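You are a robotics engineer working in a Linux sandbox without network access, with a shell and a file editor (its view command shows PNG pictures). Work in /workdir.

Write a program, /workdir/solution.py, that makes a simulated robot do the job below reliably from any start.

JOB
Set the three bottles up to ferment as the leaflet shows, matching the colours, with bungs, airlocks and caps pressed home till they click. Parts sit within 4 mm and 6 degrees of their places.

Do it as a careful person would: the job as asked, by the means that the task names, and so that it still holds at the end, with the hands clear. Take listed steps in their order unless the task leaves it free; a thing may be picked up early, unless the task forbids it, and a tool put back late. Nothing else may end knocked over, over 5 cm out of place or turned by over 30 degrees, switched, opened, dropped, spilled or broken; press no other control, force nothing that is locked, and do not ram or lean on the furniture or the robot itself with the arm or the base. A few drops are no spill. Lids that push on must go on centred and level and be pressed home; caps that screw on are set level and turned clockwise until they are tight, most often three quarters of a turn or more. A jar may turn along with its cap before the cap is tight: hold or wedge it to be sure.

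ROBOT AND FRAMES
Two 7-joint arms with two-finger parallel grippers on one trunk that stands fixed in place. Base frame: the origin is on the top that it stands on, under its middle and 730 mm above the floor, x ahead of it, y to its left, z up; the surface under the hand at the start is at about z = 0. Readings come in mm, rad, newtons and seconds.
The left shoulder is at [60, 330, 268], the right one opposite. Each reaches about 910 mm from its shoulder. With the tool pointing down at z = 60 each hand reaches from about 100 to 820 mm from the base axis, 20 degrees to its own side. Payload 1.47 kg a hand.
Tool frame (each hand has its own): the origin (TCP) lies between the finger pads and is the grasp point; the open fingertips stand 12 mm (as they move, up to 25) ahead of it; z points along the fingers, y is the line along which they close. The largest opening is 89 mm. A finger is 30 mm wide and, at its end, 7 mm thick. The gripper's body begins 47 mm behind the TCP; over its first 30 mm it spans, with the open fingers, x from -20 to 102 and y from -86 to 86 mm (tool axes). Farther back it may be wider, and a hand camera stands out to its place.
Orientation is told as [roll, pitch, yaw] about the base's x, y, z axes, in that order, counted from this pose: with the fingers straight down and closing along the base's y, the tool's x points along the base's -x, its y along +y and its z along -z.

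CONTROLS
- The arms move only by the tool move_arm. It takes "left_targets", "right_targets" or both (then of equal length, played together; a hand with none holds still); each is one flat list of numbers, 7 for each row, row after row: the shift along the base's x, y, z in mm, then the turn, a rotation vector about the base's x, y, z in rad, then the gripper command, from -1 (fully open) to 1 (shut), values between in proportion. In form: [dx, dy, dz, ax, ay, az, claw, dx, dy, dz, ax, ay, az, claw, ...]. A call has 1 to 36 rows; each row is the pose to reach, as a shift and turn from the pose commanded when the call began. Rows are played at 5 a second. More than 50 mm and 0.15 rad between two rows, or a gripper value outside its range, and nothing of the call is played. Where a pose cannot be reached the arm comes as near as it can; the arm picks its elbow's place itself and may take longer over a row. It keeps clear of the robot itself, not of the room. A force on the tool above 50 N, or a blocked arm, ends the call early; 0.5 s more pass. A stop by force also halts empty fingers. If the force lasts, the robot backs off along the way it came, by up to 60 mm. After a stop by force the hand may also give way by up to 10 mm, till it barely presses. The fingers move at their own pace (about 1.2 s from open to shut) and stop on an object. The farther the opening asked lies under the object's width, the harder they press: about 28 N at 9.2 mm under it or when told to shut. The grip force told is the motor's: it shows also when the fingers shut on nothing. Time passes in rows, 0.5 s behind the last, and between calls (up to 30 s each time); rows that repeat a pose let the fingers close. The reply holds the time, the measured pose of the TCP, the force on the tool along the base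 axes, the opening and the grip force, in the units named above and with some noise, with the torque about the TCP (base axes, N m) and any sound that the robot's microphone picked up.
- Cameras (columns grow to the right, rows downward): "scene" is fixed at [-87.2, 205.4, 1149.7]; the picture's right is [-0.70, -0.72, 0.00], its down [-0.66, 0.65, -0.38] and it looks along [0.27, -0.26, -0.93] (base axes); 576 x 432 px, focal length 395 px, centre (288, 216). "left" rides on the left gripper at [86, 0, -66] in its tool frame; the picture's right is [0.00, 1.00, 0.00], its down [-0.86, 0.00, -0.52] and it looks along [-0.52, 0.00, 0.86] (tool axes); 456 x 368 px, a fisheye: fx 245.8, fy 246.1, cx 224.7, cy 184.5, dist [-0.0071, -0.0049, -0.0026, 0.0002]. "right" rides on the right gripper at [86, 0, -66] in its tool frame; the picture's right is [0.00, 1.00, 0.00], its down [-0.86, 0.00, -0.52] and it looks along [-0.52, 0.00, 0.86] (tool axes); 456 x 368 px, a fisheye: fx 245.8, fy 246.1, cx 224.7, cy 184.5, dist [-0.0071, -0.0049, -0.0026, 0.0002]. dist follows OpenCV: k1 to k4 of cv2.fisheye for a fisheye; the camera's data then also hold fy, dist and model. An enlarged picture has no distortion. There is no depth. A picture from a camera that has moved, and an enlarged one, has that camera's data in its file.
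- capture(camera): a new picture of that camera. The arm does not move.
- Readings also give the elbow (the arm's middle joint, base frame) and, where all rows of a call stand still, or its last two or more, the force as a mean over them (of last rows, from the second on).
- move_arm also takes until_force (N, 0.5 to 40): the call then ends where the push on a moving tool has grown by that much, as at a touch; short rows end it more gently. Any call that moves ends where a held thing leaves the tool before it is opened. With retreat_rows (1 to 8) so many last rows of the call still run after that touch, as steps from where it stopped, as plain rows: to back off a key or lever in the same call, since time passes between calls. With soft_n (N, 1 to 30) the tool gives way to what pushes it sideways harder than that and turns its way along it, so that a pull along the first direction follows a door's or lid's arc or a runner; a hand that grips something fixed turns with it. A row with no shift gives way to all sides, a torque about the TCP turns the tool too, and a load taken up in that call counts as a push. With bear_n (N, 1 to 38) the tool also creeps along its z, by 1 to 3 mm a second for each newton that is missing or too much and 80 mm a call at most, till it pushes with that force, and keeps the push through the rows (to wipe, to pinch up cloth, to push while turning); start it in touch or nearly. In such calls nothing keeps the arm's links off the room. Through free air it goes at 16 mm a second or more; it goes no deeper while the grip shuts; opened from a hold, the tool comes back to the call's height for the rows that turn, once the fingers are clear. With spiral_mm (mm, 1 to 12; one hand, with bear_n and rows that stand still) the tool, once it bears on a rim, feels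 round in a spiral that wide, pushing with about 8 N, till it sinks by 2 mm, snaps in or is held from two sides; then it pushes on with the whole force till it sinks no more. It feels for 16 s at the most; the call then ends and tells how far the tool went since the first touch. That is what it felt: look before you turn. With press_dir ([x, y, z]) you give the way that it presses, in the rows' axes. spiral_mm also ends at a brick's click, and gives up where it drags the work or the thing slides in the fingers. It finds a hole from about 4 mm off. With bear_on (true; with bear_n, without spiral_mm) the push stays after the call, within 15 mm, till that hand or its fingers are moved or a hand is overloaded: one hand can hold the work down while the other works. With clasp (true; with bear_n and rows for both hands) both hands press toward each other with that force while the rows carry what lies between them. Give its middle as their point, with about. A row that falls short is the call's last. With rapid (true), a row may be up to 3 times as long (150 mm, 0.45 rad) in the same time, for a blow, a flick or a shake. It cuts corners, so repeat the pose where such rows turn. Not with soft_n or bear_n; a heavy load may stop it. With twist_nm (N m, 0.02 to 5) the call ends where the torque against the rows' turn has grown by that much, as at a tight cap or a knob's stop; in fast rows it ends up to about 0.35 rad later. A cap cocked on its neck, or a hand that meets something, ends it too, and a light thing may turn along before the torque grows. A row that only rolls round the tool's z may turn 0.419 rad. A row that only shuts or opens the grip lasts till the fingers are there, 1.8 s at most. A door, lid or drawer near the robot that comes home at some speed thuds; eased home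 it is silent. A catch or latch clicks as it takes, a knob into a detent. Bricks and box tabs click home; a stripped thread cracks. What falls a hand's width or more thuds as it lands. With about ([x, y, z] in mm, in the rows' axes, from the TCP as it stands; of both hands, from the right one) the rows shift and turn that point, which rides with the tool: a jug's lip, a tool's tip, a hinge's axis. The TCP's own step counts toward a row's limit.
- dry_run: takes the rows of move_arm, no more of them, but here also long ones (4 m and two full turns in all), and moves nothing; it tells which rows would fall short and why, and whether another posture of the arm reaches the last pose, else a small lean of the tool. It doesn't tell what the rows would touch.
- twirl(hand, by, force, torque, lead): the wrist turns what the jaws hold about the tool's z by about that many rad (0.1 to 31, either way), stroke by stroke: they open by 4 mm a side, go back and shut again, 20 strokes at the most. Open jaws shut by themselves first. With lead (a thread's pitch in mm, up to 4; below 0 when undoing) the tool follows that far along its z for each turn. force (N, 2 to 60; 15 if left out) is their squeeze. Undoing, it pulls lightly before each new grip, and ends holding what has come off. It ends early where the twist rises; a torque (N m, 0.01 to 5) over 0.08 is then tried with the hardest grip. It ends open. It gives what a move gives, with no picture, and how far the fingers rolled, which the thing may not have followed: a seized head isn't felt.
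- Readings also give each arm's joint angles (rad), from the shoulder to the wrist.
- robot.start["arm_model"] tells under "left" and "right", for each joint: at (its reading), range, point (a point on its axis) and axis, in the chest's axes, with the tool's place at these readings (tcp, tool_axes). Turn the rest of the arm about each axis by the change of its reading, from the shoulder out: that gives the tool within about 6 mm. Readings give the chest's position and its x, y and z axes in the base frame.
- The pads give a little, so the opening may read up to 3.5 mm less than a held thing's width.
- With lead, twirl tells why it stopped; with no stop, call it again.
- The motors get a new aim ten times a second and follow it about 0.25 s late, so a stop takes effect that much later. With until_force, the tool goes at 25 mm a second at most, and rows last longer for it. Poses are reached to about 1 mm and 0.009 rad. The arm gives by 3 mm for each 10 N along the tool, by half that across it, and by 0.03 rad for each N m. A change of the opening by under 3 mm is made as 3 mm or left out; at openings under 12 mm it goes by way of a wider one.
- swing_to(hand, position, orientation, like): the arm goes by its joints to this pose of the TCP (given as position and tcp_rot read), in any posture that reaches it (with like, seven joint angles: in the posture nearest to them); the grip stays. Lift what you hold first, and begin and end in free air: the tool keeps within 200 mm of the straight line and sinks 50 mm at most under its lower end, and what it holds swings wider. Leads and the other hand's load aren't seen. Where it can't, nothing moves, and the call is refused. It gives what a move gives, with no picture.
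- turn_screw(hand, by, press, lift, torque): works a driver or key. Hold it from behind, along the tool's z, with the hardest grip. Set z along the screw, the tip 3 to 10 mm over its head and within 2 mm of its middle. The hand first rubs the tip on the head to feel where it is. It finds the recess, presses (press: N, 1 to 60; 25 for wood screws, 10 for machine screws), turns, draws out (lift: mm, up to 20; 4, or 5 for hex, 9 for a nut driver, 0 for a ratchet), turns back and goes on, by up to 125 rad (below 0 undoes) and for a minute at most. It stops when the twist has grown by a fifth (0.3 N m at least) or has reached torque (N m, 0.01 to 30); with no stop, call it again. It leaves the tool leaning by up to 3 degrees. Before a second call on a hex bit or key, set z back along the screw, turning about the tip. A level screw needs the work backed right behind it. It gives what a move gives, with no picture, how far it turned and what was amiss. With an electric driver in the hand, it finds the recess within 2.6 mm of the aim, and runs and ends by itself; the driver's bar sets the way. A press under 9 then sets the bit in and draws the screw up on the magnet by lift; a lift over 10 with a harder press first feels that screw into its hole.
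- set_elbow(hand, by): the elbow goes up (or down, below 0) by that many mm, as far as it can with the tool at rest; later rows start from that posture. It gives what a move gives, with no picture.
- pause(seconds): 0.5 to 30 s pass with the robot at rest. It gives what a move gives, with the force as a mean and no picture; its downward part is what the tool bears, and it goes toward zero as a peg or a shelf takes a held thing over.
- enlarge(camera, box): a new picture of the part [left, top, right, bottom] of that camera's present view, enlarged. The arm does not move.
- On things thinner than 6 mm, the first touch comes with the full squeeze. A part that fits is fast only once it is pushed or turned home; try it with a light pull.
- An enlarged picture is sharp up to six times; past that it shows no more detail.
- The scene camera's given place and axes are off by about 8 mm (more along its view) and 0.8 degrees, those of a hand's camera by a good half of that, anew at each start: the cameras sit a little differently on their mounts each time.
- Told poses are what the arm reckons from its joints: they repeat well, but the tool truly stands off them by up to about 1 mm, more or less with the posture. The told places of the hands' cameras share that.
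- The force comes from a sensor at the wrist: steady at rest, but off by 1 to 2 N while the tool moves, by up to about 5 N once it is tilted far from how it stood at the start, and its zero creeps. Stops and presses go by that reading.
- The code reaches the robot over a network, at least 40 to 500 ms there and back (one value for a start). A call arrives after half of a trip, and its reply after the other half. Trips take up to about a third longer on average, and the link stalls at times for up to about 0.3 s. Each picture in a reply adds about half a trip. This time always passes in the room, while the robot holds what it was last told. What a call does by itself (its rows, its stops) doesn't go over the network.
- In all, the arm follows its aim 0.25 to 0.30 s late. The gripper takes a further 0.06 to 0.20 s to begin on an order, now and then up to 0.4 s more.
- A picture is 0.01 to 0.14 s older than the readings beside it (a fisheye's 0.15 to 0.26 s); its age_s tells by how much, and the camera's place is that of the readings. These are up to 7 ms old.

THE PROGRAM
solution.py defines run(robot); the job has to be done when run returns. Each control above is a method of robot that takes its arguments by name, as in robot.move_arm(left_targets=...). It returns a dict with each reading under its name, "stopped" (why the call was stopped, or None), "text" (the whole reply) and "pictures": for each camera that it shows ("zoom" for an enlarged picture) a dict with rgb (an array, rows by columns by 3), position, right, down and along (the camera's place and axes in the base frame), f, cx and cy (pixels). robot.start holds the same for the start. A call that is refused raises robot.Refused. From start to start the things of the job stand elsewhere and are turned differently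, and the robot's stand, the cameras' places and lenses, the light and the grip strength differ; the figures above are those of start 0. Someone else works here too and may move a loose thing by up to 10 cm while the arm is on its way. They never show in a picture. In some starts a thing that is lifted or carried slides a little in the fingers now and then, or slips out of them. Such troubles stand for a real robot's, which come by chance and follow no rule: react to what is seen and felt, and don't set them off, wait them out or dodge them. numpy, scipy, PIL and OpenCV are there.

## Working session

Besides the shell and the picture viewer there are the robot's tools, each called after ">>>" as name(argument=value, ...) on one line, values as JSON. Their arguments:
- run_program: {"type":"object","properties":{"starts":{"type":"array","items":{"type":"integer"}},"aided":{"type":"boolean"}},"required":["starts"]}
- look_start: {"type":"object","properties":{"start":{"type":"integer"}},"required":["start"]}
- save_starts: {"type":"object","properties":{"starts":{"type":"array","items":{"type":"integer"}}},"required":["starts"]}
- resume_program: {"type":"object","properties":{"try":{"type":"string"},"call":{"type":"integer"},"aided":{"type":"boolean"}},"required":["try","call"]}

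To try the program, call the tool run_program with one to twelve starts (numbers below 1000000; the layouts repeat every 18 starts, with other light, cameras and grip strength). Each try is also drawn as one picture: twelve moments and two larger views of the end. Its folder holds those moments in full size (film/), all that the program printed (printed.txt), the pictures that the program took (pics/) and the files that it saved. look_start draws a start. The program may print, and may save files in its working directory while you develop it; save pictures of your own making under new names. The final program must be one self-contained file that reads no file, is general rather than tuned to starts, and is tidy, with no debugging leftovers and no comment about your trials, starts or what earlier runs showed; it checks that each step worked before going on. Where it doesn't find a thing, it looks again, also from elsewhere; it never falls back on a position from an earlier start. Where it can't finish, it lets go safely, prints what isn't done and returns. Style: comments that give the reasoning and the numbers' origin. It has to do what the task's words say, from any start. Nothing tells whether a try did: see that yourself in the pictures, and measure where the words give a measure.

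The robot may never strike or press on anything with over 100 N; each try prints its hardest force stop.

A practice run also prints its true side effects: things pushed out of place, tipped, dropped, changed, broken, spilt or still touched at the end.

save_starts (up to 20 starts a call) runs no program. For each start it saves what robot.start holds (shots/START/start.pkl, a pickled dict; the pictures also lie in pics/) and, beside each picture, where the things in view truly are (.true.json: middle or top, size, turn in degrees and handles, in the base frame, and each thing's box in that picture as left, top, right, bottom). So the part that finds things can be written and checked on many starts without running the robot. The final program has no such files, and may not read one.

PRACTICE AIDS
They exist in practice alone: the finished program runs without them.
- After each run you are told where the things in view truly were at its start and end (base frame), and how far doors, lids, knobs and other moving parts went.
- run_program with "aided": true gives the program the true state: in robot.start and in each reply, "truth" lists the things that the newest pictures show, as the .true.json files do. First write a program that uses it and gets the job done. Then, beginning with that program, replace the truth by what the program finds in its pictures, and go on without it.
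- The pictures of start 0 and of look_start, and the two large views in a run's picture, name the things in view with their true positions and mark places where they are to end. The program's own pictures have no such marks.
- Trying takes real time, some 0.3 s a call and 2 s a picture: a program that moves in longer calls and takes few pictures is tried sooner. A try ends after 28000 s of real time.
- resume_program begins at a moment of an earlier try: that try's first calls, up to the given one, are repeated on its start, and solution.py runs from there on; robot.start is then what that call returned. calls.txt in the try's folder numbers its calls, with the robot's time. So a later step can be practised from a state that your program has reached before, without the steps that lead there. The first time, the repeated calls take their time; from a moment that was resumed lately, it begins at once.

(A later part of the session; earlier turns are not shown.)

View /workdir/v/sc0.png

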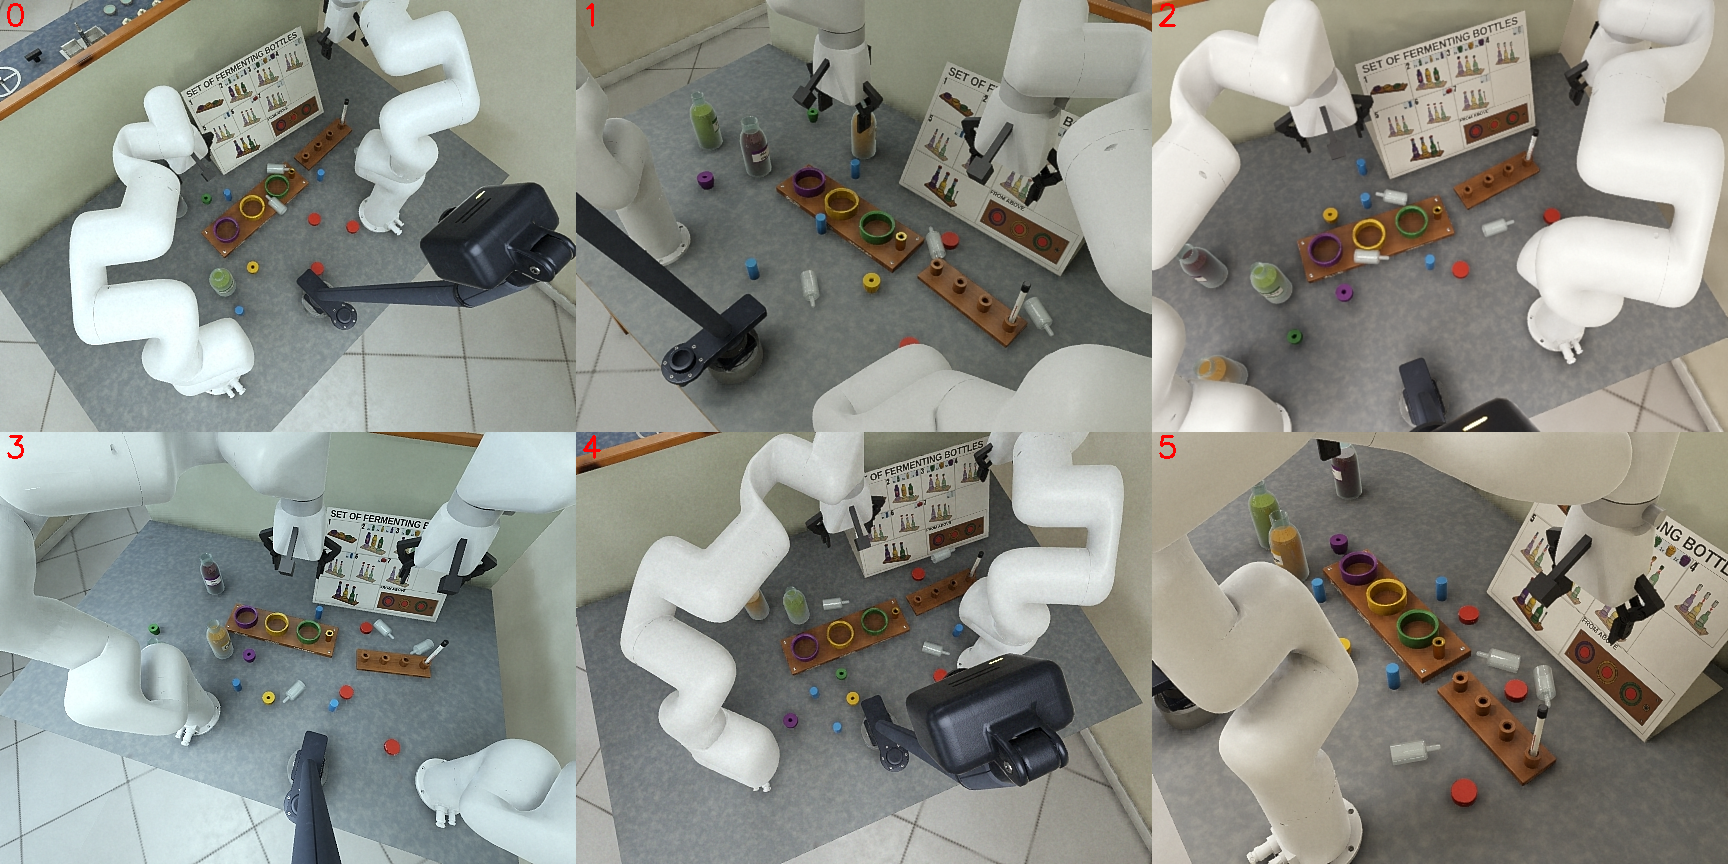

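View /workdir/v/sc1.png

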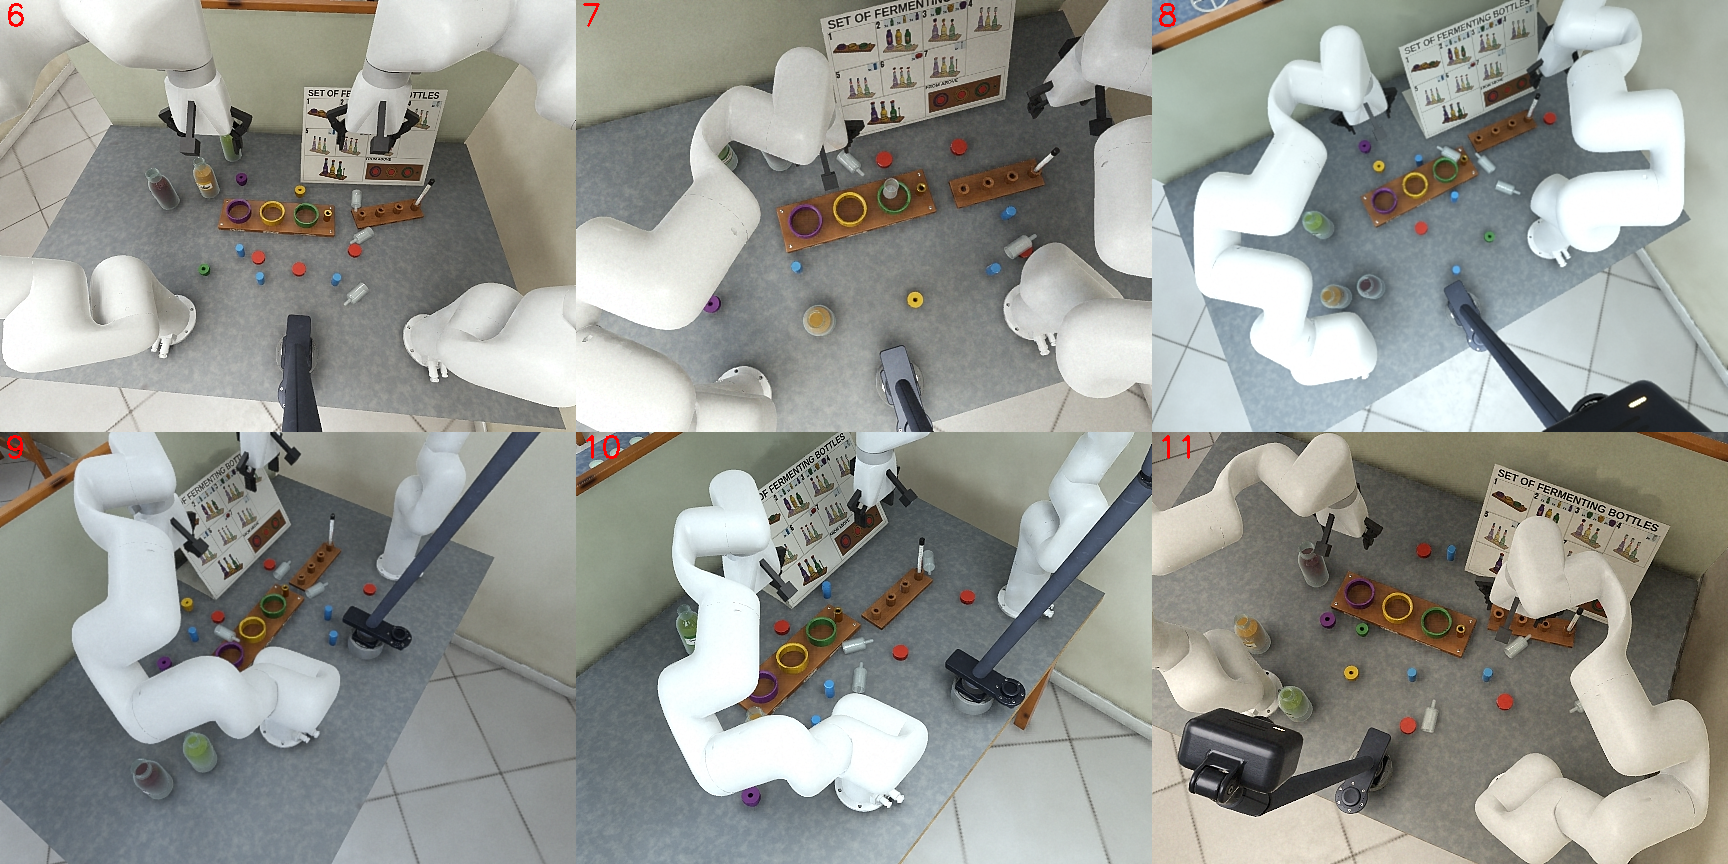

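View /workdir/v/sc2.png

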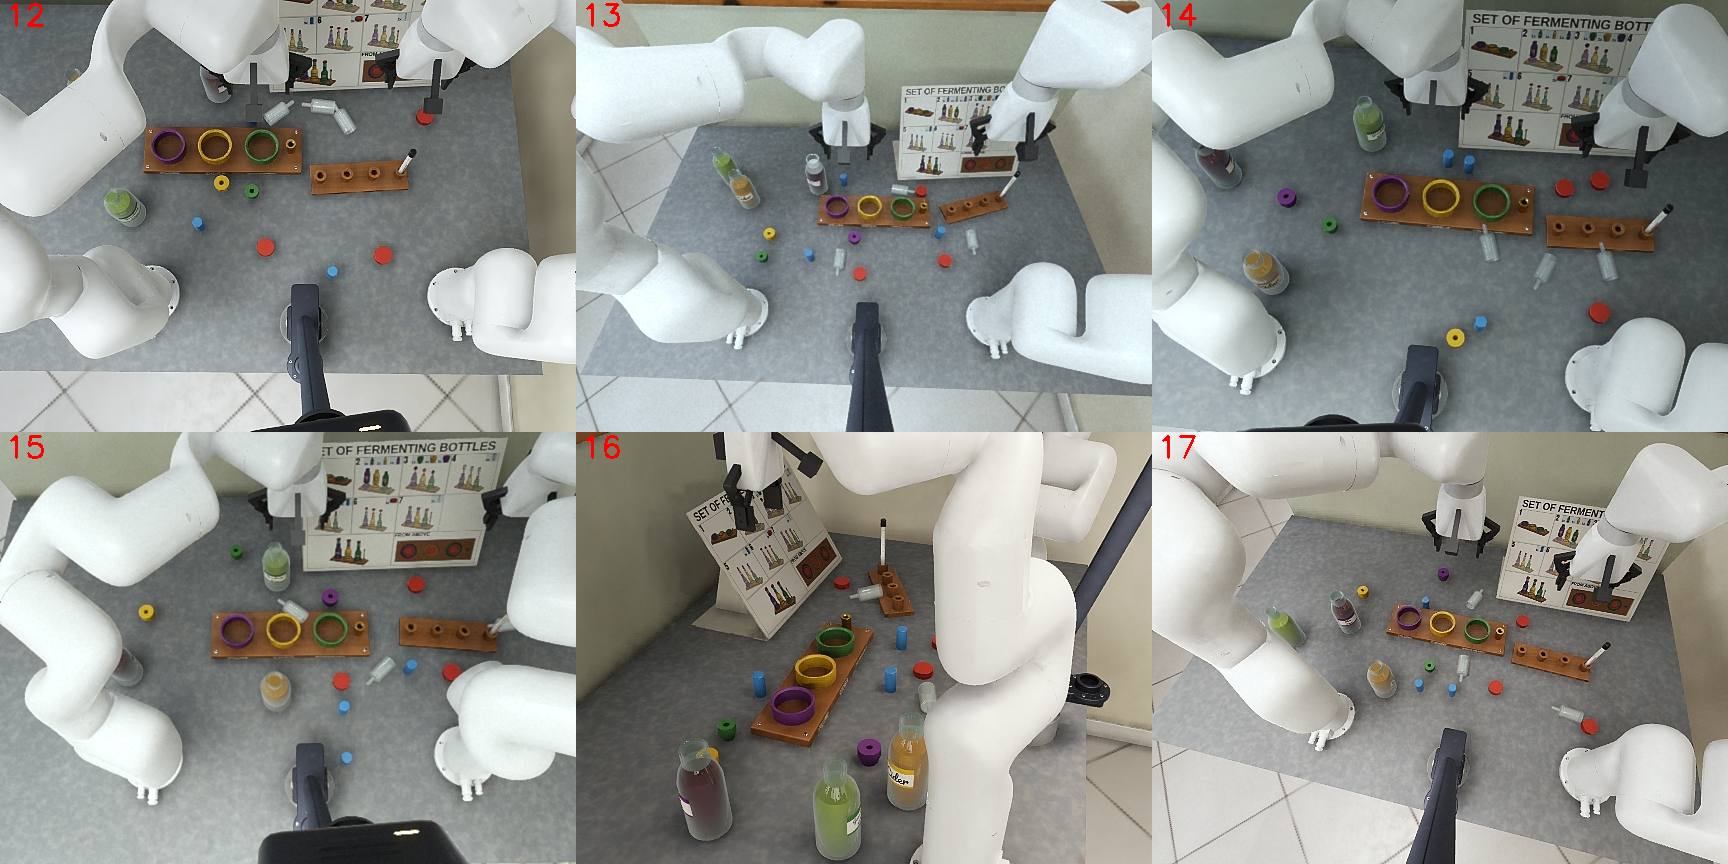

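```bash
cd /workdir; cat > lib0.py <<'EOF'
import numpy as np, time
from scipy.spatial.transform import Rotation as Rot
R0=np.diag([-1.,1,-1])
def RPY(r,p,y): return Rot.from_euler('xyz',[r,p,y]).as_matrix()@R0
class B:
    def __init__(s,robot):
        s.r=robot; s.last=robot.start; s.claw={'left':-1,'right':-1}
    def pose(s,h):
        return np.array(s.last[h+'_position']),RPY(*s.last[h+'_tcp_rot'])
    def rows(s,h,p,R=None,step=40,astep=0.14,claw=None,hold=1):
        p0,Ra=s.pose(h)
        if R is None: R=Ra
        d=np.array(p,float)-p0; w=Rot.from_matrix(R@Ra.T).as_rotvec()
        n=max(1,int(np.ceil(max(np.linalg.norm(d)/step,np.linalg.norm(w)/astep))))
        if claw is not None: s.claw[h]=claw
        rows=[]
        for i in list(range(1,n+1))+[n]*hold:
            rows+=list(d*i/n)+list(w*i/n)+[s.claw[h]]
        return [float(x) for x in rows]
    def go(s,h,p,R=None,step=40,astep=0.14,claw=None,hold=1,**kw):
        t=time.time()
        s.last=s.r.move_arm(**{h+'_targets':s.rows(h,p,R,step,astep,claw,hold)},**kw)
        l=s.last
        print('go',h,np.round(p,1),'->',l[h+'_position'],l[h+'_tcp_rot'],'w',l[h+'_width'],'F',l[h+'_wrist_force'],'q',l[h+'_joint angles'],l['stopped'],list(l['pictures']),'t',l['t'],'real %.1f'%(time.time()-t))
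        return l
    def zoom(s,h,P,half):
        c=s.r.capture(camera=h)['pictures'][h]
        v=np.array(P,float)-c['position']; x,y,z=v@c['right'],v@c['down'],v@c['along']
        r=np.hypot(x,y); th=np.arctan2(r,z)
        u=c['cx']+c['f']*th*x/r; w=c['cy']+c['f']*th*y/r
        hp=half/np.linalg.norm(v)*c['f']
        box=[int(max(0,u-hp*456/368)),int(max(0,w-hp)),int(min(456,u+hp*456/368)),int(min(368,w+hp))]
        t=time.time()
        z=s.r.enlarge(camera=h,box=box)
        print('zoom',box,z['text'],{k:(v.shape if k=='rgb' else v) for k,v in z['pictures']['zoom'].items()},'real %.1f'%(time.time()-t))
        return z
EOF
cat > solution.py <<'EOF'
import sys; sys.path.insert(0,'/workdir')
from lib0 import *
import os
def run(robot):
    print(os.getcwd(), [a for a in dir(robot) if not a.startswith('_')])
    b=B(robot)
    r=b.go('left',[420,100,260],RPY(0,0,-0.5)); print(r['text'])
    r=robot.dry_run(left_targets=[0,300,0,0,0,0,-1, 0,300,0,0,0,1.5,-1]); print(r)
    r=robot.dry_run(left_targets=[0,0,-100,0,0,-1,-1]); print(r)
    r=robot.dry_run(left_targets=[-250,150,-100,0,0,-1,-1]); print(r)
    b.go('left',[400,-60,200],RPY(0,0,-0.8))
    b.zoom('left',[381,-204,34],50)
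    b.zoom('left',[429,-25,24],40)
    b.zoom('left',[467,31,15],40)
    b.go('left',[330,-150,130],RPY(0,0,-1.2))
    b.zoom('left',[302,-110,34],50)
    b.zoom('left',[381,-204,34],50)
    b.zoom('left',[350,-140,34],70)
    b.go('left',[330,-150,240],RPY(0,0,-1.2))
    b.go('left',[360,100,240],RPY(0,-0.3,-0.2))
    b.zoom('left',[511,117,75],100)
    b.zoom('left',[511,117,140],40)
    b.go('right',[330,-400,260],RPY(0,0,0.8))
    b.zoom('right',[362,-478,84],100)
    b.zoom('right',[350,-350,30],100)
EOF
```

```text
(no output)
```

>>> run_program(starts=[0])

```text
start 0: the program ran to its end; ended at 14 s after 29 calls; force stops 0; side effects: none; picture: runs/003_start0/film.png
truly, at the start (base frame, mm): plum wine bottle middle [511.0, 117.0, 75.0], turned 16.0 degrees; airlock float middle [276.0, -287.0, 24.0], turned 114.0 degrees; cider bottle middle [562.0, 345.0, 75.0], turned 63.0 degrees; airlock float middle [132.0, 186.0, 24.0], turned -118.0 degrees; gooseberry wine bottle middle [220.0, 167.0, 75.0], turned -90.0 degrees; airlock float middle [429.0, -25.0, 24.0], turned 80.0 degrees; thermometer middle [362.0, -478.0, 84.0], turned -88.0 degrees; purple bung middle [294.0, 287.0, 15.0], turned -39.0 degrees; airlock middle [245.0, -476.0, 16.0], turned -13.0 degrees; dust cap middle [186.0, -169.0, 8.0], turned 47.0 degrees; yellow bung middle [201.0, 75.0, 15.0], turned 17.0 degrees; airlock middle [302.0, -110.0, 34.0], turned 88.0 degrees; dust cap middle [69.0, -62.0, 8.0], turned 95.0 degrees; green bung middle [467.0, 31.0, 15.0], turned -120.0 degrees; airlock middle [381.0, -204.0, 34.0], turned -78.0 degrees; dust cap middle [85.0, -237.0, 8.0], turned -38.0 degrees
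truly, at the end (base frame, mm): plum wine bottle middle [511.0, 117.0, 75.0], turned 16.0 degrees; airlock float middle [276.0, -287.0, 24.0], turned 114.0 degrees; cider bottle middle [562.0, 345.0, 75.0], turned 63.0 degrees; airlock float middle [132.0, 186.0, 24.0], turned -118.0 degrees; gooseberry wine bottle middle [220.0, 167.0, 75.0], turned -90.0 degrees; airlock float middle [429.0, -25.0, 24.0], turned 80.0 degrees; thermometer middle [362.0, -478.0, 84.0], turned -88.0 degrees; purple bung middle [294.0, 287.0, 15.0], turned -39.0 degrees; airlock middle [245.0, -476.0, 16.0], turned -13.0 degrees; dust cap middle [186.0, -169.0, 8.0], turned 47.0 degrees; yellow bung middle [201.0, 75.0, 15.0], turned 17.0 degrees; airlock middle [302.0, -110.0, 34.0], turned 88.0 degrees; dust cap middle [69.0, -62.0, 8.0], turned 95.0 degrees; green bung middle [467.0, 31.0, 15.0], turned -120.0 degrees; airlock middle [381.0, -204.0, 34.0], turned -78.0 degrees; dust cap middle [85.0, -237.0, 8.0], turned -38.0 degrees
n f, cx and cy of its own {'position': array([299.3, -69.5, 197. ]), 'right': array([ 0.9326,  0.361 , -0.0023]), 'down': array([ 0.3104, -0.7989,  0.5151]), 'along': array([ 0.1841, -0.4811, -0.8572]), 'f': 744.8, 'cx': 120.0, 'cy': 44.9, 'age_s': 0.17, 'rgb': (456, 456, 3)} real 0.6
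zoom [138, 75, 369, 261] 1.65 times; it has an f, cx and cy of its own {'position': array([299.3, -69.4, 197. ]), 'right': array([ 0.9326,  0.3611, -0.0022]), 'down': array([ 0.3105, -0.799 ,  0.515 ]), 'along': array([ 0.1842, -0.481 , -0.8572]), 'f': 404.6, 'cx': 160.8, 'cy': 265.0, 'age_s': 0.175, 'rgb': (456, 456, 3)} real 0.6
go left [ 330 -150  240] -> [329.7, -148.5, 239.9] [0.0, -0.002, -1.199] w 88.8 F [-0.4, 0.1, -0.2] q [0.276, 0.394, 0.935, 1.672, -0.332, 1.244, -3.06] None [] t 8.8 real 0.6
go left [360 100 240] -> [360.2, 100.0, 239.6] [0.0, -0.304, -0.199] w 88.8 F [-0.3, -0.1, -0.2] q [0.122, -0.609, 0.552, 2.573, 0.243, 0.836, -2.848] None [] t 11.3 real 0.9
zoom [166, 117, 355, 269] 2.13 times; it has an f, cx and cy of its own {'position': array([259.6, 120.5, 277.2]), 'right': array([ 2.017e-01,  9.794e-01, -3.000e-04]), 'down': array([ 0.6485, -0.1333,  0.7495]), 'along': array([ 0.734 , -0.1515, -0.662 ]), 'f': 523.4, 'cx': 132.8, 'cy': 205.3, 'age_s': 0.168, 'rgb': (456, 456, 3)} real 0.6
zoom [223, 202, 308, 271] 4.93 times; it has an f, cx and cy of its own {'position': array([259.7, 120.4, 277.2]), 'right': array([ 2.022e-01,  9.793e-01, -1.000e-04]), 'down': array([ 0.6485, -0.1339,  0.7494]), 'along': array([ 0.7338, -0.1516, -0.6622]), 'f': 1211.6, 'cx': 8.2, 'cy': -47.6, 'age_s': 0.172, 'rgb': (456, 456, 3)} real 0.6
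go right [ 330 -400  260] -> [329.8, -400.6, 259.6] [-0.002, -0.002, 0.803] w 88.8 F [0.2, -0.1, 0.1] q [-0.848, -0.789, 0.452, 2.534, 0.325, 1.353, 1.749] None [] t 13.8 real 0.8
zoom [33, 12, 267, 201] 1.19 times; it has an f, cx and cy of its own {'position': array([ 269.5, -463.4,  326.2]), 'right': array([-0.7169,  0.6972, -0.0023]), 'down': array([0.5956, 0.6142, 0.5178]), 'along': array([ 0.3623,  0.3698, -0.8556]), 'f': 291.7, 'cx': 394.0, 'cy': 392.4, 'age_s': 0.207, 'rgb': (456, 456, 3)} real 0.6
zoom [148, 82, 334, 232] 2.17 times; it has an f, cx and cy of its own {'position': array([ 269.6, -463.4,  326.3]), 'right': array([-0.7166,  0.6974, -0.0022]), 'down': array([0.5959, 0.614 , 0.5176]), 'along': array([ 0.3624,  0.3696, -0.8556]), 'f': 532.6, 'cx': 183.4, 'cy': 299.4, 'age_s': 0.212, 'rgb': (456, 456, 3)} real 0.6
```

```bash
cd /workdir; cut -c1-900 runs/003_start0/printed.txt | head -40; ls runs/003_start0/pics | grep png | tr '\n' ' '
cat > mont.py <<'EOF'
import sys, cv2, numpy as np, glob, os
def mont(files,out,cols=3,size=456):
    ims=[]
    for f in files:
        im=cv2.imread(f) if isinstance(f,str) else f
        s=size/max(im.shape[:2]); im=cv2.resize(im,None,fx=s,fy=s,interpolation=cv2.INTER_AREA if s<1 else cv2.INTER_CUBIC)
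        c=np.zeros((size,size,3),np.uint8); c[:im.shape[0],:im.shape[1]]=im[:size,:size]
        if isinstance(f,str): cv2.putText(c,os.path.basename(f)[:-4],(3,14),0,0.5,(0,255,255),1)
        ims.append(c)
    while len(ims)%cols: ims.append(np.zeros_like(ims[0]))
    cv2.imwrite(out,np.vstack([np.hstack(ims[i:i+cols]) for i in range(0,len(ims),cols)]))
if __name__=='__main__':
    mont(sys.argv[4:],sys.argv[1],int(sys.argv[2]),int(sys.argv[3]))
EOF
python3 mont.py v/a.png 4 456 runs/003_start0/pics/*zoom.png
```

```text
/workdir/runs/003_start0 ['Refused', 'start']
go left [420 100 260] -> [420.2, 100.6, 259.8] [0.002, 0.0, -0.501] w 88.8 F [-0.1, 0.0, 0.1] q [0.702, -0.162, -0.126, 2.122, -0.024, 1.18, -3.056] None [] t 1.7 real 0.8
t: 1.7
left_position: [420.2, 100.6, 259.8]
left_tcp_rot: [0.002, 0.0, -0.501]
left_wrist_force: [-0.1, 0.0, 0.1]
left_ft_torque: [0.01, -0.03, 0.0]
left_width: 88.8
left_grasp_force: 0.1
left_joint angles: [0.702, -0.162, -0.126, 2.122, -0.024, 1.18, -3.056]
left_elbow: [67.0, 332.2, 566.0]
right_position: [439.2, -492.9, 311.8]
right_tcp_rot: [0.0, 0.0, 0.0]
right_wrist_force: [0.1, -0.1, 0.1]
right_ft_torque: [0.01, 0.01, 0.0]
right_width: 88.8
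right_grasp_force: 0.0
right_joint angles: [-1.239, -0.312, 0.719, 2.033, 0.209, 1.351, 2.552]
right_elbow: [76.0, -269.0, 559.1]
left joints allow a turn about the tool's z of: [0.0, -6.109]
chest position: [0.2, 0.0, 268.0]
chest axes: [[1.0, 0.0, 0.0], [0.0, 1.0, 0.0], [0.0, 0.0, 1.0]]
{'stopped': None, 'text': 'every row is in reach', 'every row is in reach': '', 'pictures': {}}
{'stopped': None, 'text': 'left hand would fall short: row 1 (row 1: joint 7 at its end (1 is at the shoulder); short by 6.0 mm and 0.052 rad; another posture of the arm reaches the last pose)', 'left hand would fall short': 'row 1 (row 1: joint 7 at its end (1 is at the shoulder); short by 6.0 mm and 0.052 rad; another posture of the arm reaches the last pose)', 'pictures': {}}
{'stopped': None, 'text': 'every row is in reach', 'every row is in reach': '', 'pictures': {}}
go left [400 -60 200] -> [399.3, -60.9, 200.3] [0.002, -0.002, -0.796] w 88.8 F [-0.1, 0.1, -0.2] q [0.569, 0.188, 0.309, 1.901, -0.068, 1.059, -3.033] None [] t 4.2 real 1.0
zoom [84, 169, 181, 247] 3.83 times; it has an f, cx and cy of its own {'position': array([339. ,   1.6, 266.4]), 'right': array([0.716 , 0.698 , 0.0013]), 'down': array([ 0.5957, -0.612 ,  0.5202]), 'along': array([ 0.364 , -0.3717, -0.8541]), 'f': 941.9, 'cx': 625.5, 'cy': 122.5, 'age_s': 0.165, 'rgb': (456, 456, 3)} real 0.8
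zoom [221, 92, 315, 168] 4.39 times; it has an f, cx and cy of its own {'position': array([339. ,   1.7, 266.4]), 'right': array([0.716 , 0.6981, 0.0013]), 'down': array([ 0.5957, -0.6119,  0.5203]), 'along': array([ 0.3641, -0.3717, -0.854 ]), 'f': 1079.4, 'cx': 17.2, 'cy': 488.5, 'age_s': 0.16, 'rgb': (456, 456, 3)} real 0.5
zoom [282, 84, 368, 153] 3.92 times; it has an f, cx and cy of its own {'position': array([339. ,   1.7, 266.5]), 'right': array([0.716 , 0.6981, 0.0013]), 'down': array([ 0.5956, -0.6119,  0.5204]), 'along': array([ 0.3641, -0.3717, -0.854 ]), 'f': 964.3, 'cx': -230.8, 'cy': 531.5, 'age_s': 0.177, 'rgb': (456, 456, 3)} real 0.5
go left [ 330 -150  130] -> [330.5, -150.6, 130.4] [-0.002, 0.004, -1.201] w 88.8 F [-0.2, 0.1, -0.1] q [0.475, 0.461, 0.667, 1.831, -0.339, 0.969, -3.058] None [] t 6.6 real 0.7
zoom [116, 35, 298, 181] 2.04 times; it has an f, cx and cy of its own {'position': array([299.2, -69.7, 197.1]), 'right': array([ 0.9328,  0.3605, -0.0022]), 'down': array([ 0.31  , -0.799 ,  0.5152]), 'along': array([ 0.184 , -0.4812, -0.8571]), 'f': 500.6, 'cx': 277.5, 'cy': 422.2, 'age_s': 0.163, 'rgb': (456, 456, 3)} real 0.6
zoom [188, 183, 322, 292] 3.03 times; it has an f, cx and cy of its own {'position': array([299.3, -69.5, 197. ]), 'right': array([ 0.9326,  0.361 , -0.0023]), 'down': array([ 0.3104, -0.7989,  0.5151]), 'along': array([ 0.1841, -0.4811, -0.8572]), 'f': 744.8, 'cx': 120.0, 'cy': 44.9, 'age_s': 0.17, 'rgb': (456, 456, 3)} real 0.6
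zoom [138, 75, 369, 261] 1.65 times; it has an f, cx and cy of its own {'position': array([299.3, -69.4, 197. ]), 'right': array([ 0.9326,  0.3611, -0.0022]), 'down': array([ 0.3105, -0.799 ,  0.515 ]), 'along': array([ 0.1842, -0.481 , -0.8572]), 'f': 404.6, 'cx': 160.8, 'cy': 265.0, 'age_s': 0.175, 'rgb': (456, 456, 3)} real 0.6
go left [ 330 -150  240] -> [329.7, -148.5, 239.9] [0.0, -0.002, -1.199] w 88.8 F [-0.4, 0.1, -0.2] q [0.276, 0.394, 0.935, 1.672, -0.332, 1.244, -3.06] None [] t 8.8 real 0.6
go left [360 100 240] -> [360.2, 100.0, 239.6] [0.0, -0.304, -0.199] w 88.8 F [-0.3, -0.1, -0.2] q [0.122, -0.609, 0.552, 2.573, 0.243, 0.836, -2.848] None [] t 11.3 real 0.9
zoom [166, 117, 355, 269] 2.13 times; it has an f, cx and cy of its own {'position': array([259.6, 120.5, 277.2]), 'right': array([ 2.017e-01,  9.794e-01, -3.000e-04]), 'down': array([ 0.6485, -0.1333,  0.7495]), 'along': array([ 0.734 , -0.1515, -0.662 ]), 'f': 523.4, 'cx': 132.8, 'cy': 205.3, 'age_s': 0.168, 'rgb': (456, 456, 3)} real 0.6
zoom [223, 202, 308, 271] 4.93 times; it has an f, cx and cy of its own {'position': array([259.7, 120.4, 277.2]), 'right': array([ 2.022e-01,  9.793e-01, -1.000e-04]), 'down': array([ 0.6485, -0.1339,  0.7494]), 'along': array([ 0.7338, -0.1516, -0.6622]), 'f': 1211.6, 'cx': 8.2, 'cy': -47.6, 'age_s': 0.172, 'rgb': (456, 456, 3)} real 0.6
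go right [ 330 -400  260] -> [329.8, -400.6, 259.6] [-0.002, -0.002, 0.803] w 88.8 F [0.2, -0.1, 0.1] q [-0.848, -0.789, 0.452, 2.534, 0.325, 1.353, 1.749] None [] t 13.8 real 0.8
zoom [33, 12, 267, 201] 1.19 times; it has an f, cx and cy of its own {'position': array([ 269.5, -463.4,  326.2]), 'right': array([-0.7169,  0.6972, -0.0023]), 'down': array([0.5956, 0.6142, 0.5178]), 'along': array([ 0.3623,  0.3698, -0.8556]), 'f': 291.7, 'cx': 394.0, 'cy': 392.4, 'age_s': 0.207, 'rgb': (456, 456, 3)} real 0.6
zoom [148, 82, 334, 232] 2.17 times; it has an f, cx and cy of its own {'position': array([ 269.6, -463.4,  326.3]), 'right': array([-0.7166,  0.6974, -0.0022]), 'down': array([0.5959, 0.614 , 0.5176]), 'along': array([ 0.3624,  0.3696, -0.8556]), 'f': 532.6, 'cx': 183.4, 'cy': 299.4, 'age_s': 0.212, 'rgb': (456, 456, 3)} real 0.6
000_left.png 000_right.png 000_scene.png 006_left.png 007_zoom.png 008_left.png 009_zoom.png 010_left.png 011_zoom.png 014_left.png 015_zoom.png 016_left.png 017_zoom.png 018_left.png 019_zoom.png 022_left.png 023_zoom.png 024_left.png 026_zoom.png 028_right.png 029_zoom.png 030_right.png 031_zoom.png 
```

View /workdir/v/a.png

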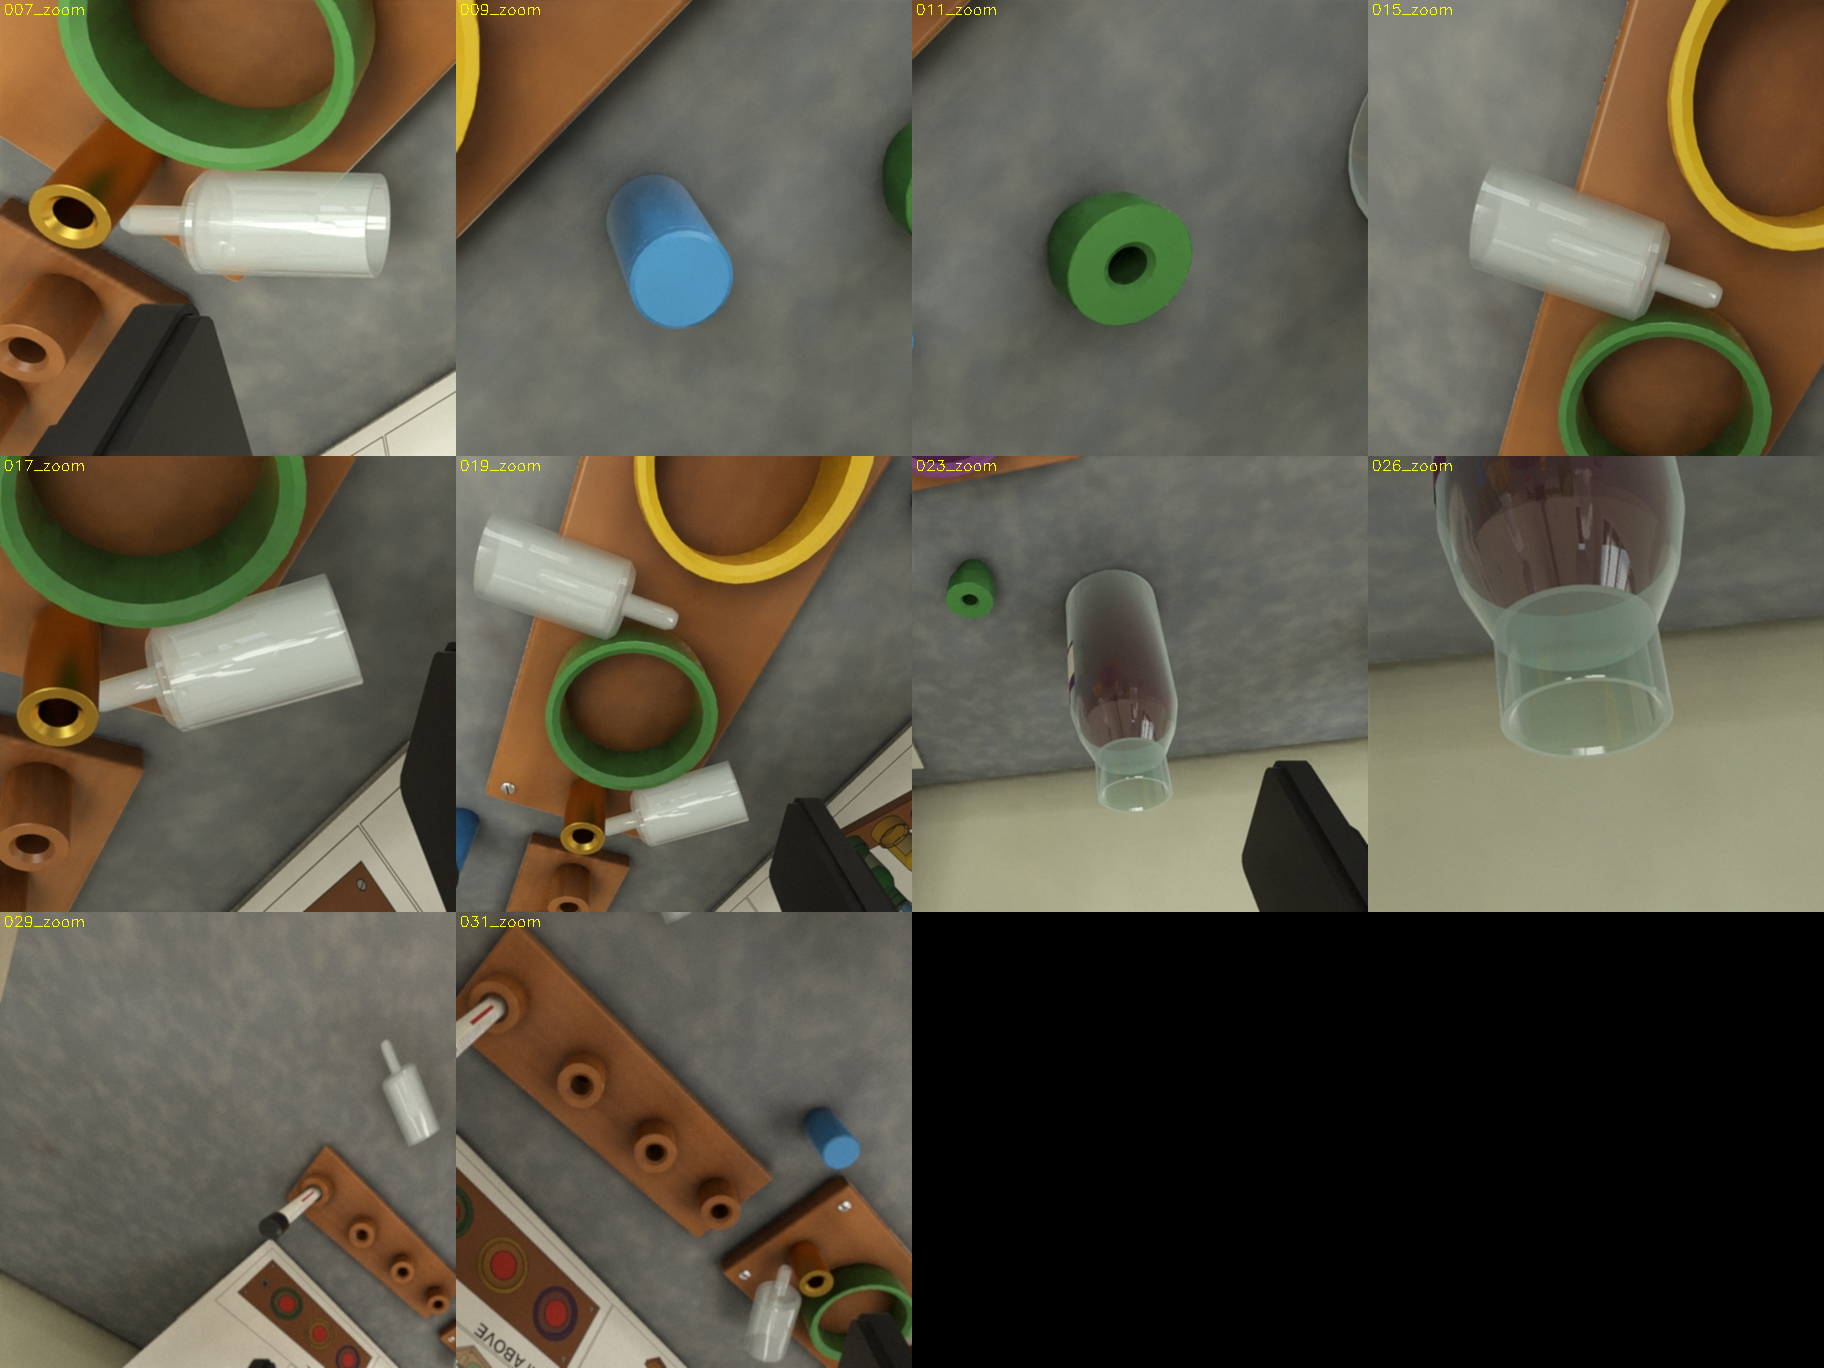

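```bash
cd /workdir; cat > kin0.py <<'EOF'
import numpy as np
from scipy.spatial.transform import Rotation as Rot
def rotm(axis, ang):
    K=np.array([[0,-axis[2],axis[1]],[axis[2],0,-axis[0]],[-axis[1],axis[0],0]])
    return np.eye(3)+np.sin(ang)[...,None,None]*K+(1-np.cos(ang))[...,None,None]*(K@K)
class Kin:
    def __init__(s,start,h):
        m=start['arm_model'][h]; c=np.array(start['chest position'])
        s.at=np.array(m['at']); s.lim=np.array(m['range']); s.pt=np.array(m['point'])+c
        s.ax=np.array(m['axis']); s.ax/=np.linalg.norm(s.ax,axis=1)[:,None]
        s.tcp=np.array(m['tcp'])+c; s.R=np.array(m['tool_axes']).T
    def fk(s,q):
        q=np.atleast_2d(q); n=len(q); R=np.tile(np.eye(3),(n,1,1)); t=np.zeros((n,3)); P=[];A=[];Rs=[];ts=[]
        for i in range(7):
            P.append(R@s.pt[i]+t); A.append(R@s.ax[i])
            Ri=rotm(s.ax[i],q[:,i]-s.at[i])
            R=R@Ri; t=P[-1]-R@s.pt[i]
        return R@s.tcp+t,R@s.R,np.stack(P,1),np.stack(A,1)
    def step(s,q,p,R,rest=None,k=0.0):
        pc,Rc,P,A=s.fk(q)
        e=np.hstack([(p-pc)/1000*3,Rot.from_matrix(R@Rc.transpose(0,2,1)).as_rotvec()])
        J=np.concatenate([np.cross(A,pc[:,None]-P)/1000*3,A],2).transpose(0,2,1)
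        Ji=J.transpose(0,2,1)@np.linalg.inv(J@J.transpose(0,2,1)+1e-4*np.eye(6))
        dq=(Ji@e[...,None])[...,0]
        if rest is not None:
            z=k*rest(q); dq+=z-(Ji@(J@z[...,None]))[...,0]
        dq*=np.minimum(1,0.3/np.maximum(np.abs(dq).max(1),1e-9))[:,None]
        return q+dq,np.linalg.norm(e,axis=1)
    def natural(s,p,R):
        p=np.array(p,float); az=np.arctan2(*(p-s.pt[0])[[1,0]])
        best=None
        q=np.array([[az*s.ax[0,2],0,0,2.0,0,1.1,j7] for j7 in (-2,0,2)])
        for i in range(60):
            q,e=s.step(q,p,R,lambda q:-q*np.array([0,0,1,0,0,0,0]),0.3 if i<50 else 0)
        q[:,6]=(q[:,6]+np.pi)%(2*np.pi)-np.pi
        return q[np.argmin(e)]
    def follow(s,q,p,R,n=30):
        q=np.atleast_2d(q); p0,Ra,_,_=s.fk(q); w=Rot.from_matrix(R@Ra[0].T).as_rotvec()
        for i in range(1,n+1):
            for _ in range(2): q,e=s.step(q,p0+(np.array(p)-p0)*i/n,Rot.from_rotvec(w*i/n).as_matrix()@Ra[0])
        return q[0]
EOF
cat > solution.py <<'EOF'
import sys; sys.path.insert(0,'/workdir')
from lib0 import *
from kin0 import *
def run(robot):
    b=B(robot); K={h:Kin(robot.start,h) for h in ('left','right')}
    def rpy(R): return [float(x) for x in Rot.from_matrix(R@R0.T).as_euler('xyz')]
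    def swing(h,p,R):
        q=K[h].natural(p,R); t=time.time()
        try:
            b.last=l=robot.swing_to(hand=h,position=[float(x) for x in p],orientation=rpy(R),like=[float(x) for x in q])
            print('swing',h,p,np.round(rpy(R),3),'like',q.round(2),'->',l[h+'_position'],l[h+'_tcp_rot'],l[h+'_joint angles'],l['t'],'real %.1f'%(time.time()-t), l['text'].split('\n')[0], l['stopped'])
        except robot.Refused as e: print('refused',e)
    def go(h,p,R,**k):
        q=K[h].follow(b.last[h+'_joint angles'],p,R); print('   pred',q.round(3)); b.go(h,p,R,**k)
        pf,Rf,_,_=K[h].fk(b.last[h+'_joint angles']); print('   fk err',(pf[0]-b.last[h+'_position']).round(1))
    go('left',[400,100,350],RPY(0,0,0))
    swing('left',[400,300,350],RPY(0,0,1.5))
    go('left',[450,450,350],RPY(0,0,2.5))
    go('left',[300,100,350],RPY(0,0,1.0))
    go('left',[400,50,330],RPY(0,-0.8,0))
    swing('left',[400,60,330],RPY(0,0,3.0))
    swing('left',[400,60,330],RPY(0,0,0))
    # the right camera looks at the left gripper from the side
    swing('right',[400,-260,380],RPY(1.0,0,0)@Rot.from_euler('z',np.pi/2).as_matrix())
    b.zoom('right',[400,60,430],200)
    go('left',[400,60,330],RPY(0,0,np.pi/2))
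    b.zoom('right',[400,60,430],200)
    b.zoom('right',[400,60,370],110)
    go('left',[400,60,330],RPY(0,0,np.pi/2),claw=0.2,hold=6)
    b.zoom('right',[400,60,370],110)
    go('left',[400,60,330],RPY(0,0,0),claw=0.2)
    b.zoom('right',[400,60,370],110)
    for c in (1,0.5,0,-0.5,-0.9):
        b.go('left',[400,60,330],RPY(0,0,0),claw=c,hold=6)
    robot.capture(camera='scene')
EOF
```

```text
(no output)
```

>>> run_program(starts=[0])

```text
start 0: the program ran to its end; ended at 46 s after 27 calls; force stops 0; side effects: none; picture: runs/004_start0/film.png
truly, at the start (base frame, mm): plum wine bottle middle [511.0, 117.0, 75.0], turned 16.0 degrees; airlock float middle [276.0, -287.0, 24.0], turned 114.0 degrees; cider bottle middle [562.0, 345.0, 75.0], turned 63.0 degrees; airlock float middle [132.0, 186.0, 24.0], turned -118.0 degrees; gooseberry wine bottle middle [220.0, 167.0, 75.0], turned -90.0 degrees; airlock float middle [429.0, -25.0, 24.0], turned 80.0 degrees; thermometer middle [362.0, -478.0, 84.0], turned -88.0 degrees; purple bung middle [294.0, 287.0, 15.0], turned -39.0 degrees; airlock middle [245.0, -476.0, 16.0], turned -13.0 degrees; dust cap middle [186.0, -169.0, 8.0], turned 47.0 degrees; yellow bung middle [201.0, 75.0, 15.0], turned 17.0 degrees; airlock middle [302.0, -110.0, 34.0], turned 88.0 degrees; dust cap middle [69.0, -62.0, 8.0], turned 95.0 degrees; green bung middle [467.0, 31.0, 15.0], turned -120.0 degrees; airlock middle [381.0, -204.0, 34.0], turned -78.0 degrees; dust cap middle [85.0, -237.0, 8.0], turned -38.0 degrees
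truly, at the end (base frame, mm): plum wine bottle middle [511.0, 117.0, 75.0], turned 16.0 degrees; airlock float middle [276.0, -287.0, 24.0], turned 114.0 degrees; cider bottle middle [562.0, 345.0, 75.0], turned 63.0 degrees; airlock float middle [132.0, 186.0, 24.0], turned -118.0 degrees; gooseberry wine bottle middle [220.0, 167.0, 75.0], turned -90.0 degrees; airlock float middle [429.0, -25.0, 24.0], turned 80.0 degrees; thermometer middle [362.0, -478.0, 84.0], turned -88.0 degrees; purple bung middle [294.0, 287.0, 15.0], turned -39.0 degrees; airlock middle [245.0, -476.0, 16.0], turned -13.0 degrees; dust cap middle [186.0, -169.0, 8.0], turned 47.0 degrees; yellow bung middle [201.0, 75.0, 15.0], turned 17.0 degrees; airlock middle [302.0, -110.0, 34.0], turned 88.0 degrees; dust cap middle [69.0, -62.0, 8.0], turned 95.0 degrees; green bung middle [467.0, 31.0, 15.0], turned -120.0 degrees; airlock middle [381.0, -204.0, 34.0], turned -78.0 degrees; dust cap middle [85.0, -237.0, 8.0], turned -38.0 degrees
0029,  0.44  , -0.8981]), 'f': 176.2, 'cx': 231.8, 'cy': 375.6, 'age_s': 0.216, 'rgb': (456, 456, 3)} real 0.7
zoom [128, 0, 319, 72] 1.76 times; it has an f, cx and cy of its own {'position': array([ 399.3, -269.4,  488.9]), 'right': array([ 1.e+00, -5.e-03,  7.e-04]), 'down': array([-0.0042, -0.8981, -0.44  ]), 'along': array([ 0.0029,  0.44  , -0.8981]), 'f': 433.7, 'cx': 231.1, 'cy': 555.1, 'age_s': 0.207, 'rgb': (456, 456, 3)} real 0.6
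   pred [ 0.629 -0.154  0.038  1.915  0.006  1.38  -0.905]
go left [400  60 330] -> [399.8, 59.7, 330.5] [0.003, 0.005, 1.564] w 36.0 F [-0.3, 0.2, 0.0] q [0.628, -0.154, 0.037, 1.913, 0.012, 1.381, -0.915] None [] t 31.8 real 0.8
   fk err [0.3 0.  0.5]
zoom [128, 0, 319, 72] 1.76 times; it has an f, cx and cy of its own {'position': array([ 399.3, -269.4,  488.9]), 'right': array([ 1.e+00, -5.e-03,  7.e-04]), 'down': array([-0.0042, -0.8981, -0.44  ]), 'along': array([ 0.0029,  0.44  , -0.8981]), 'f': 433.7, 'cx': 231.1, 'cy': 555.1, 'age_s': 0.201, 'rgb': (456, 456, 3)} real 0.6
   pred [ 0.73  -0.154 -0.054  1.915 -0.008  1.38  -2.463]
go left [400  60 330] -> [399.7, 59.5, 329.6] [-0.003, 0.002, 0.003] w 36.0 F [-0.1, 0.3, -0.1] q [0.714, -0.155, -0.04, 1.916, -0.002, 1.377, -2.463] None [] t 35.3 real 1.3
   fk err [ 0.4 -0.2  0.8]
zoom [128, 0, 319, 72] 1.76 times; it has an f, cx and cy of its own {'position': array([ 399.3, -269.4,  488.9]), 'right': array([ 1.e+00, -5.e-03,  7.e-04]), 'down': array([-0.0042, -0.8981, -0.44  ]), 'along': array([ 0.0029,  0.44  , -0.8981]), 'f': 433.7, 'cx': 231.1, 'cy': 555.1, 'age_s': 0.209, 'rgb': (456, 456, 3)} real 0.6
go left [400  60 330] -> [400.3, 60.3, 329.7] [-0.003, 0.002, 0.005] w 0.0 F [-0.3, 0.2, -0.1] q [0.712, -0.154, -0.04, 1.916, -0.002, 1.377, -2.464] None [] t 37.6 real 0.9
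go left [400  60 330] -> [399.7, 59.9, 330.6] [0.002, -0.005, -0.003] w 21.9 F [-0.2, -0.1, 0.0] q [0.714, -0.155, -0.037, 1.915, -0.01, 1.379, -2.466] None [] t 39.6 real 0.9
go left [400  60 330] -> [399.9, 59.9, 329.6] [0.002, -0.005, -0.003] w 44.7 F [-0.1, -0.1, -0.1] q [0.714, -0.155, -0.037, 1.918, -0.01, 1.377, -2.466] None [] t 41.7 real 0.8
go left [400  60 330] -> [400.4, 60.1, 330.4] [0.0, 0.01, 0.004] w 66.9 F [-0.2, 0.1, -0.1] q [0.712, -0.147, -0.042, 1.904, 0.0, 1.391, -2.468] None [] t 43.8 real 0.8
go left [400  60 330] -> [399.6, 59.7, 329.5] [0.0, -0.004, -0.005] w 84.9 F [-0.3, 0.1, -0.2] q [0.714, -0.155, -0.037, 1.918, -0.007, 1.375, -2.468] None [] t 45.8 real 0.9
```

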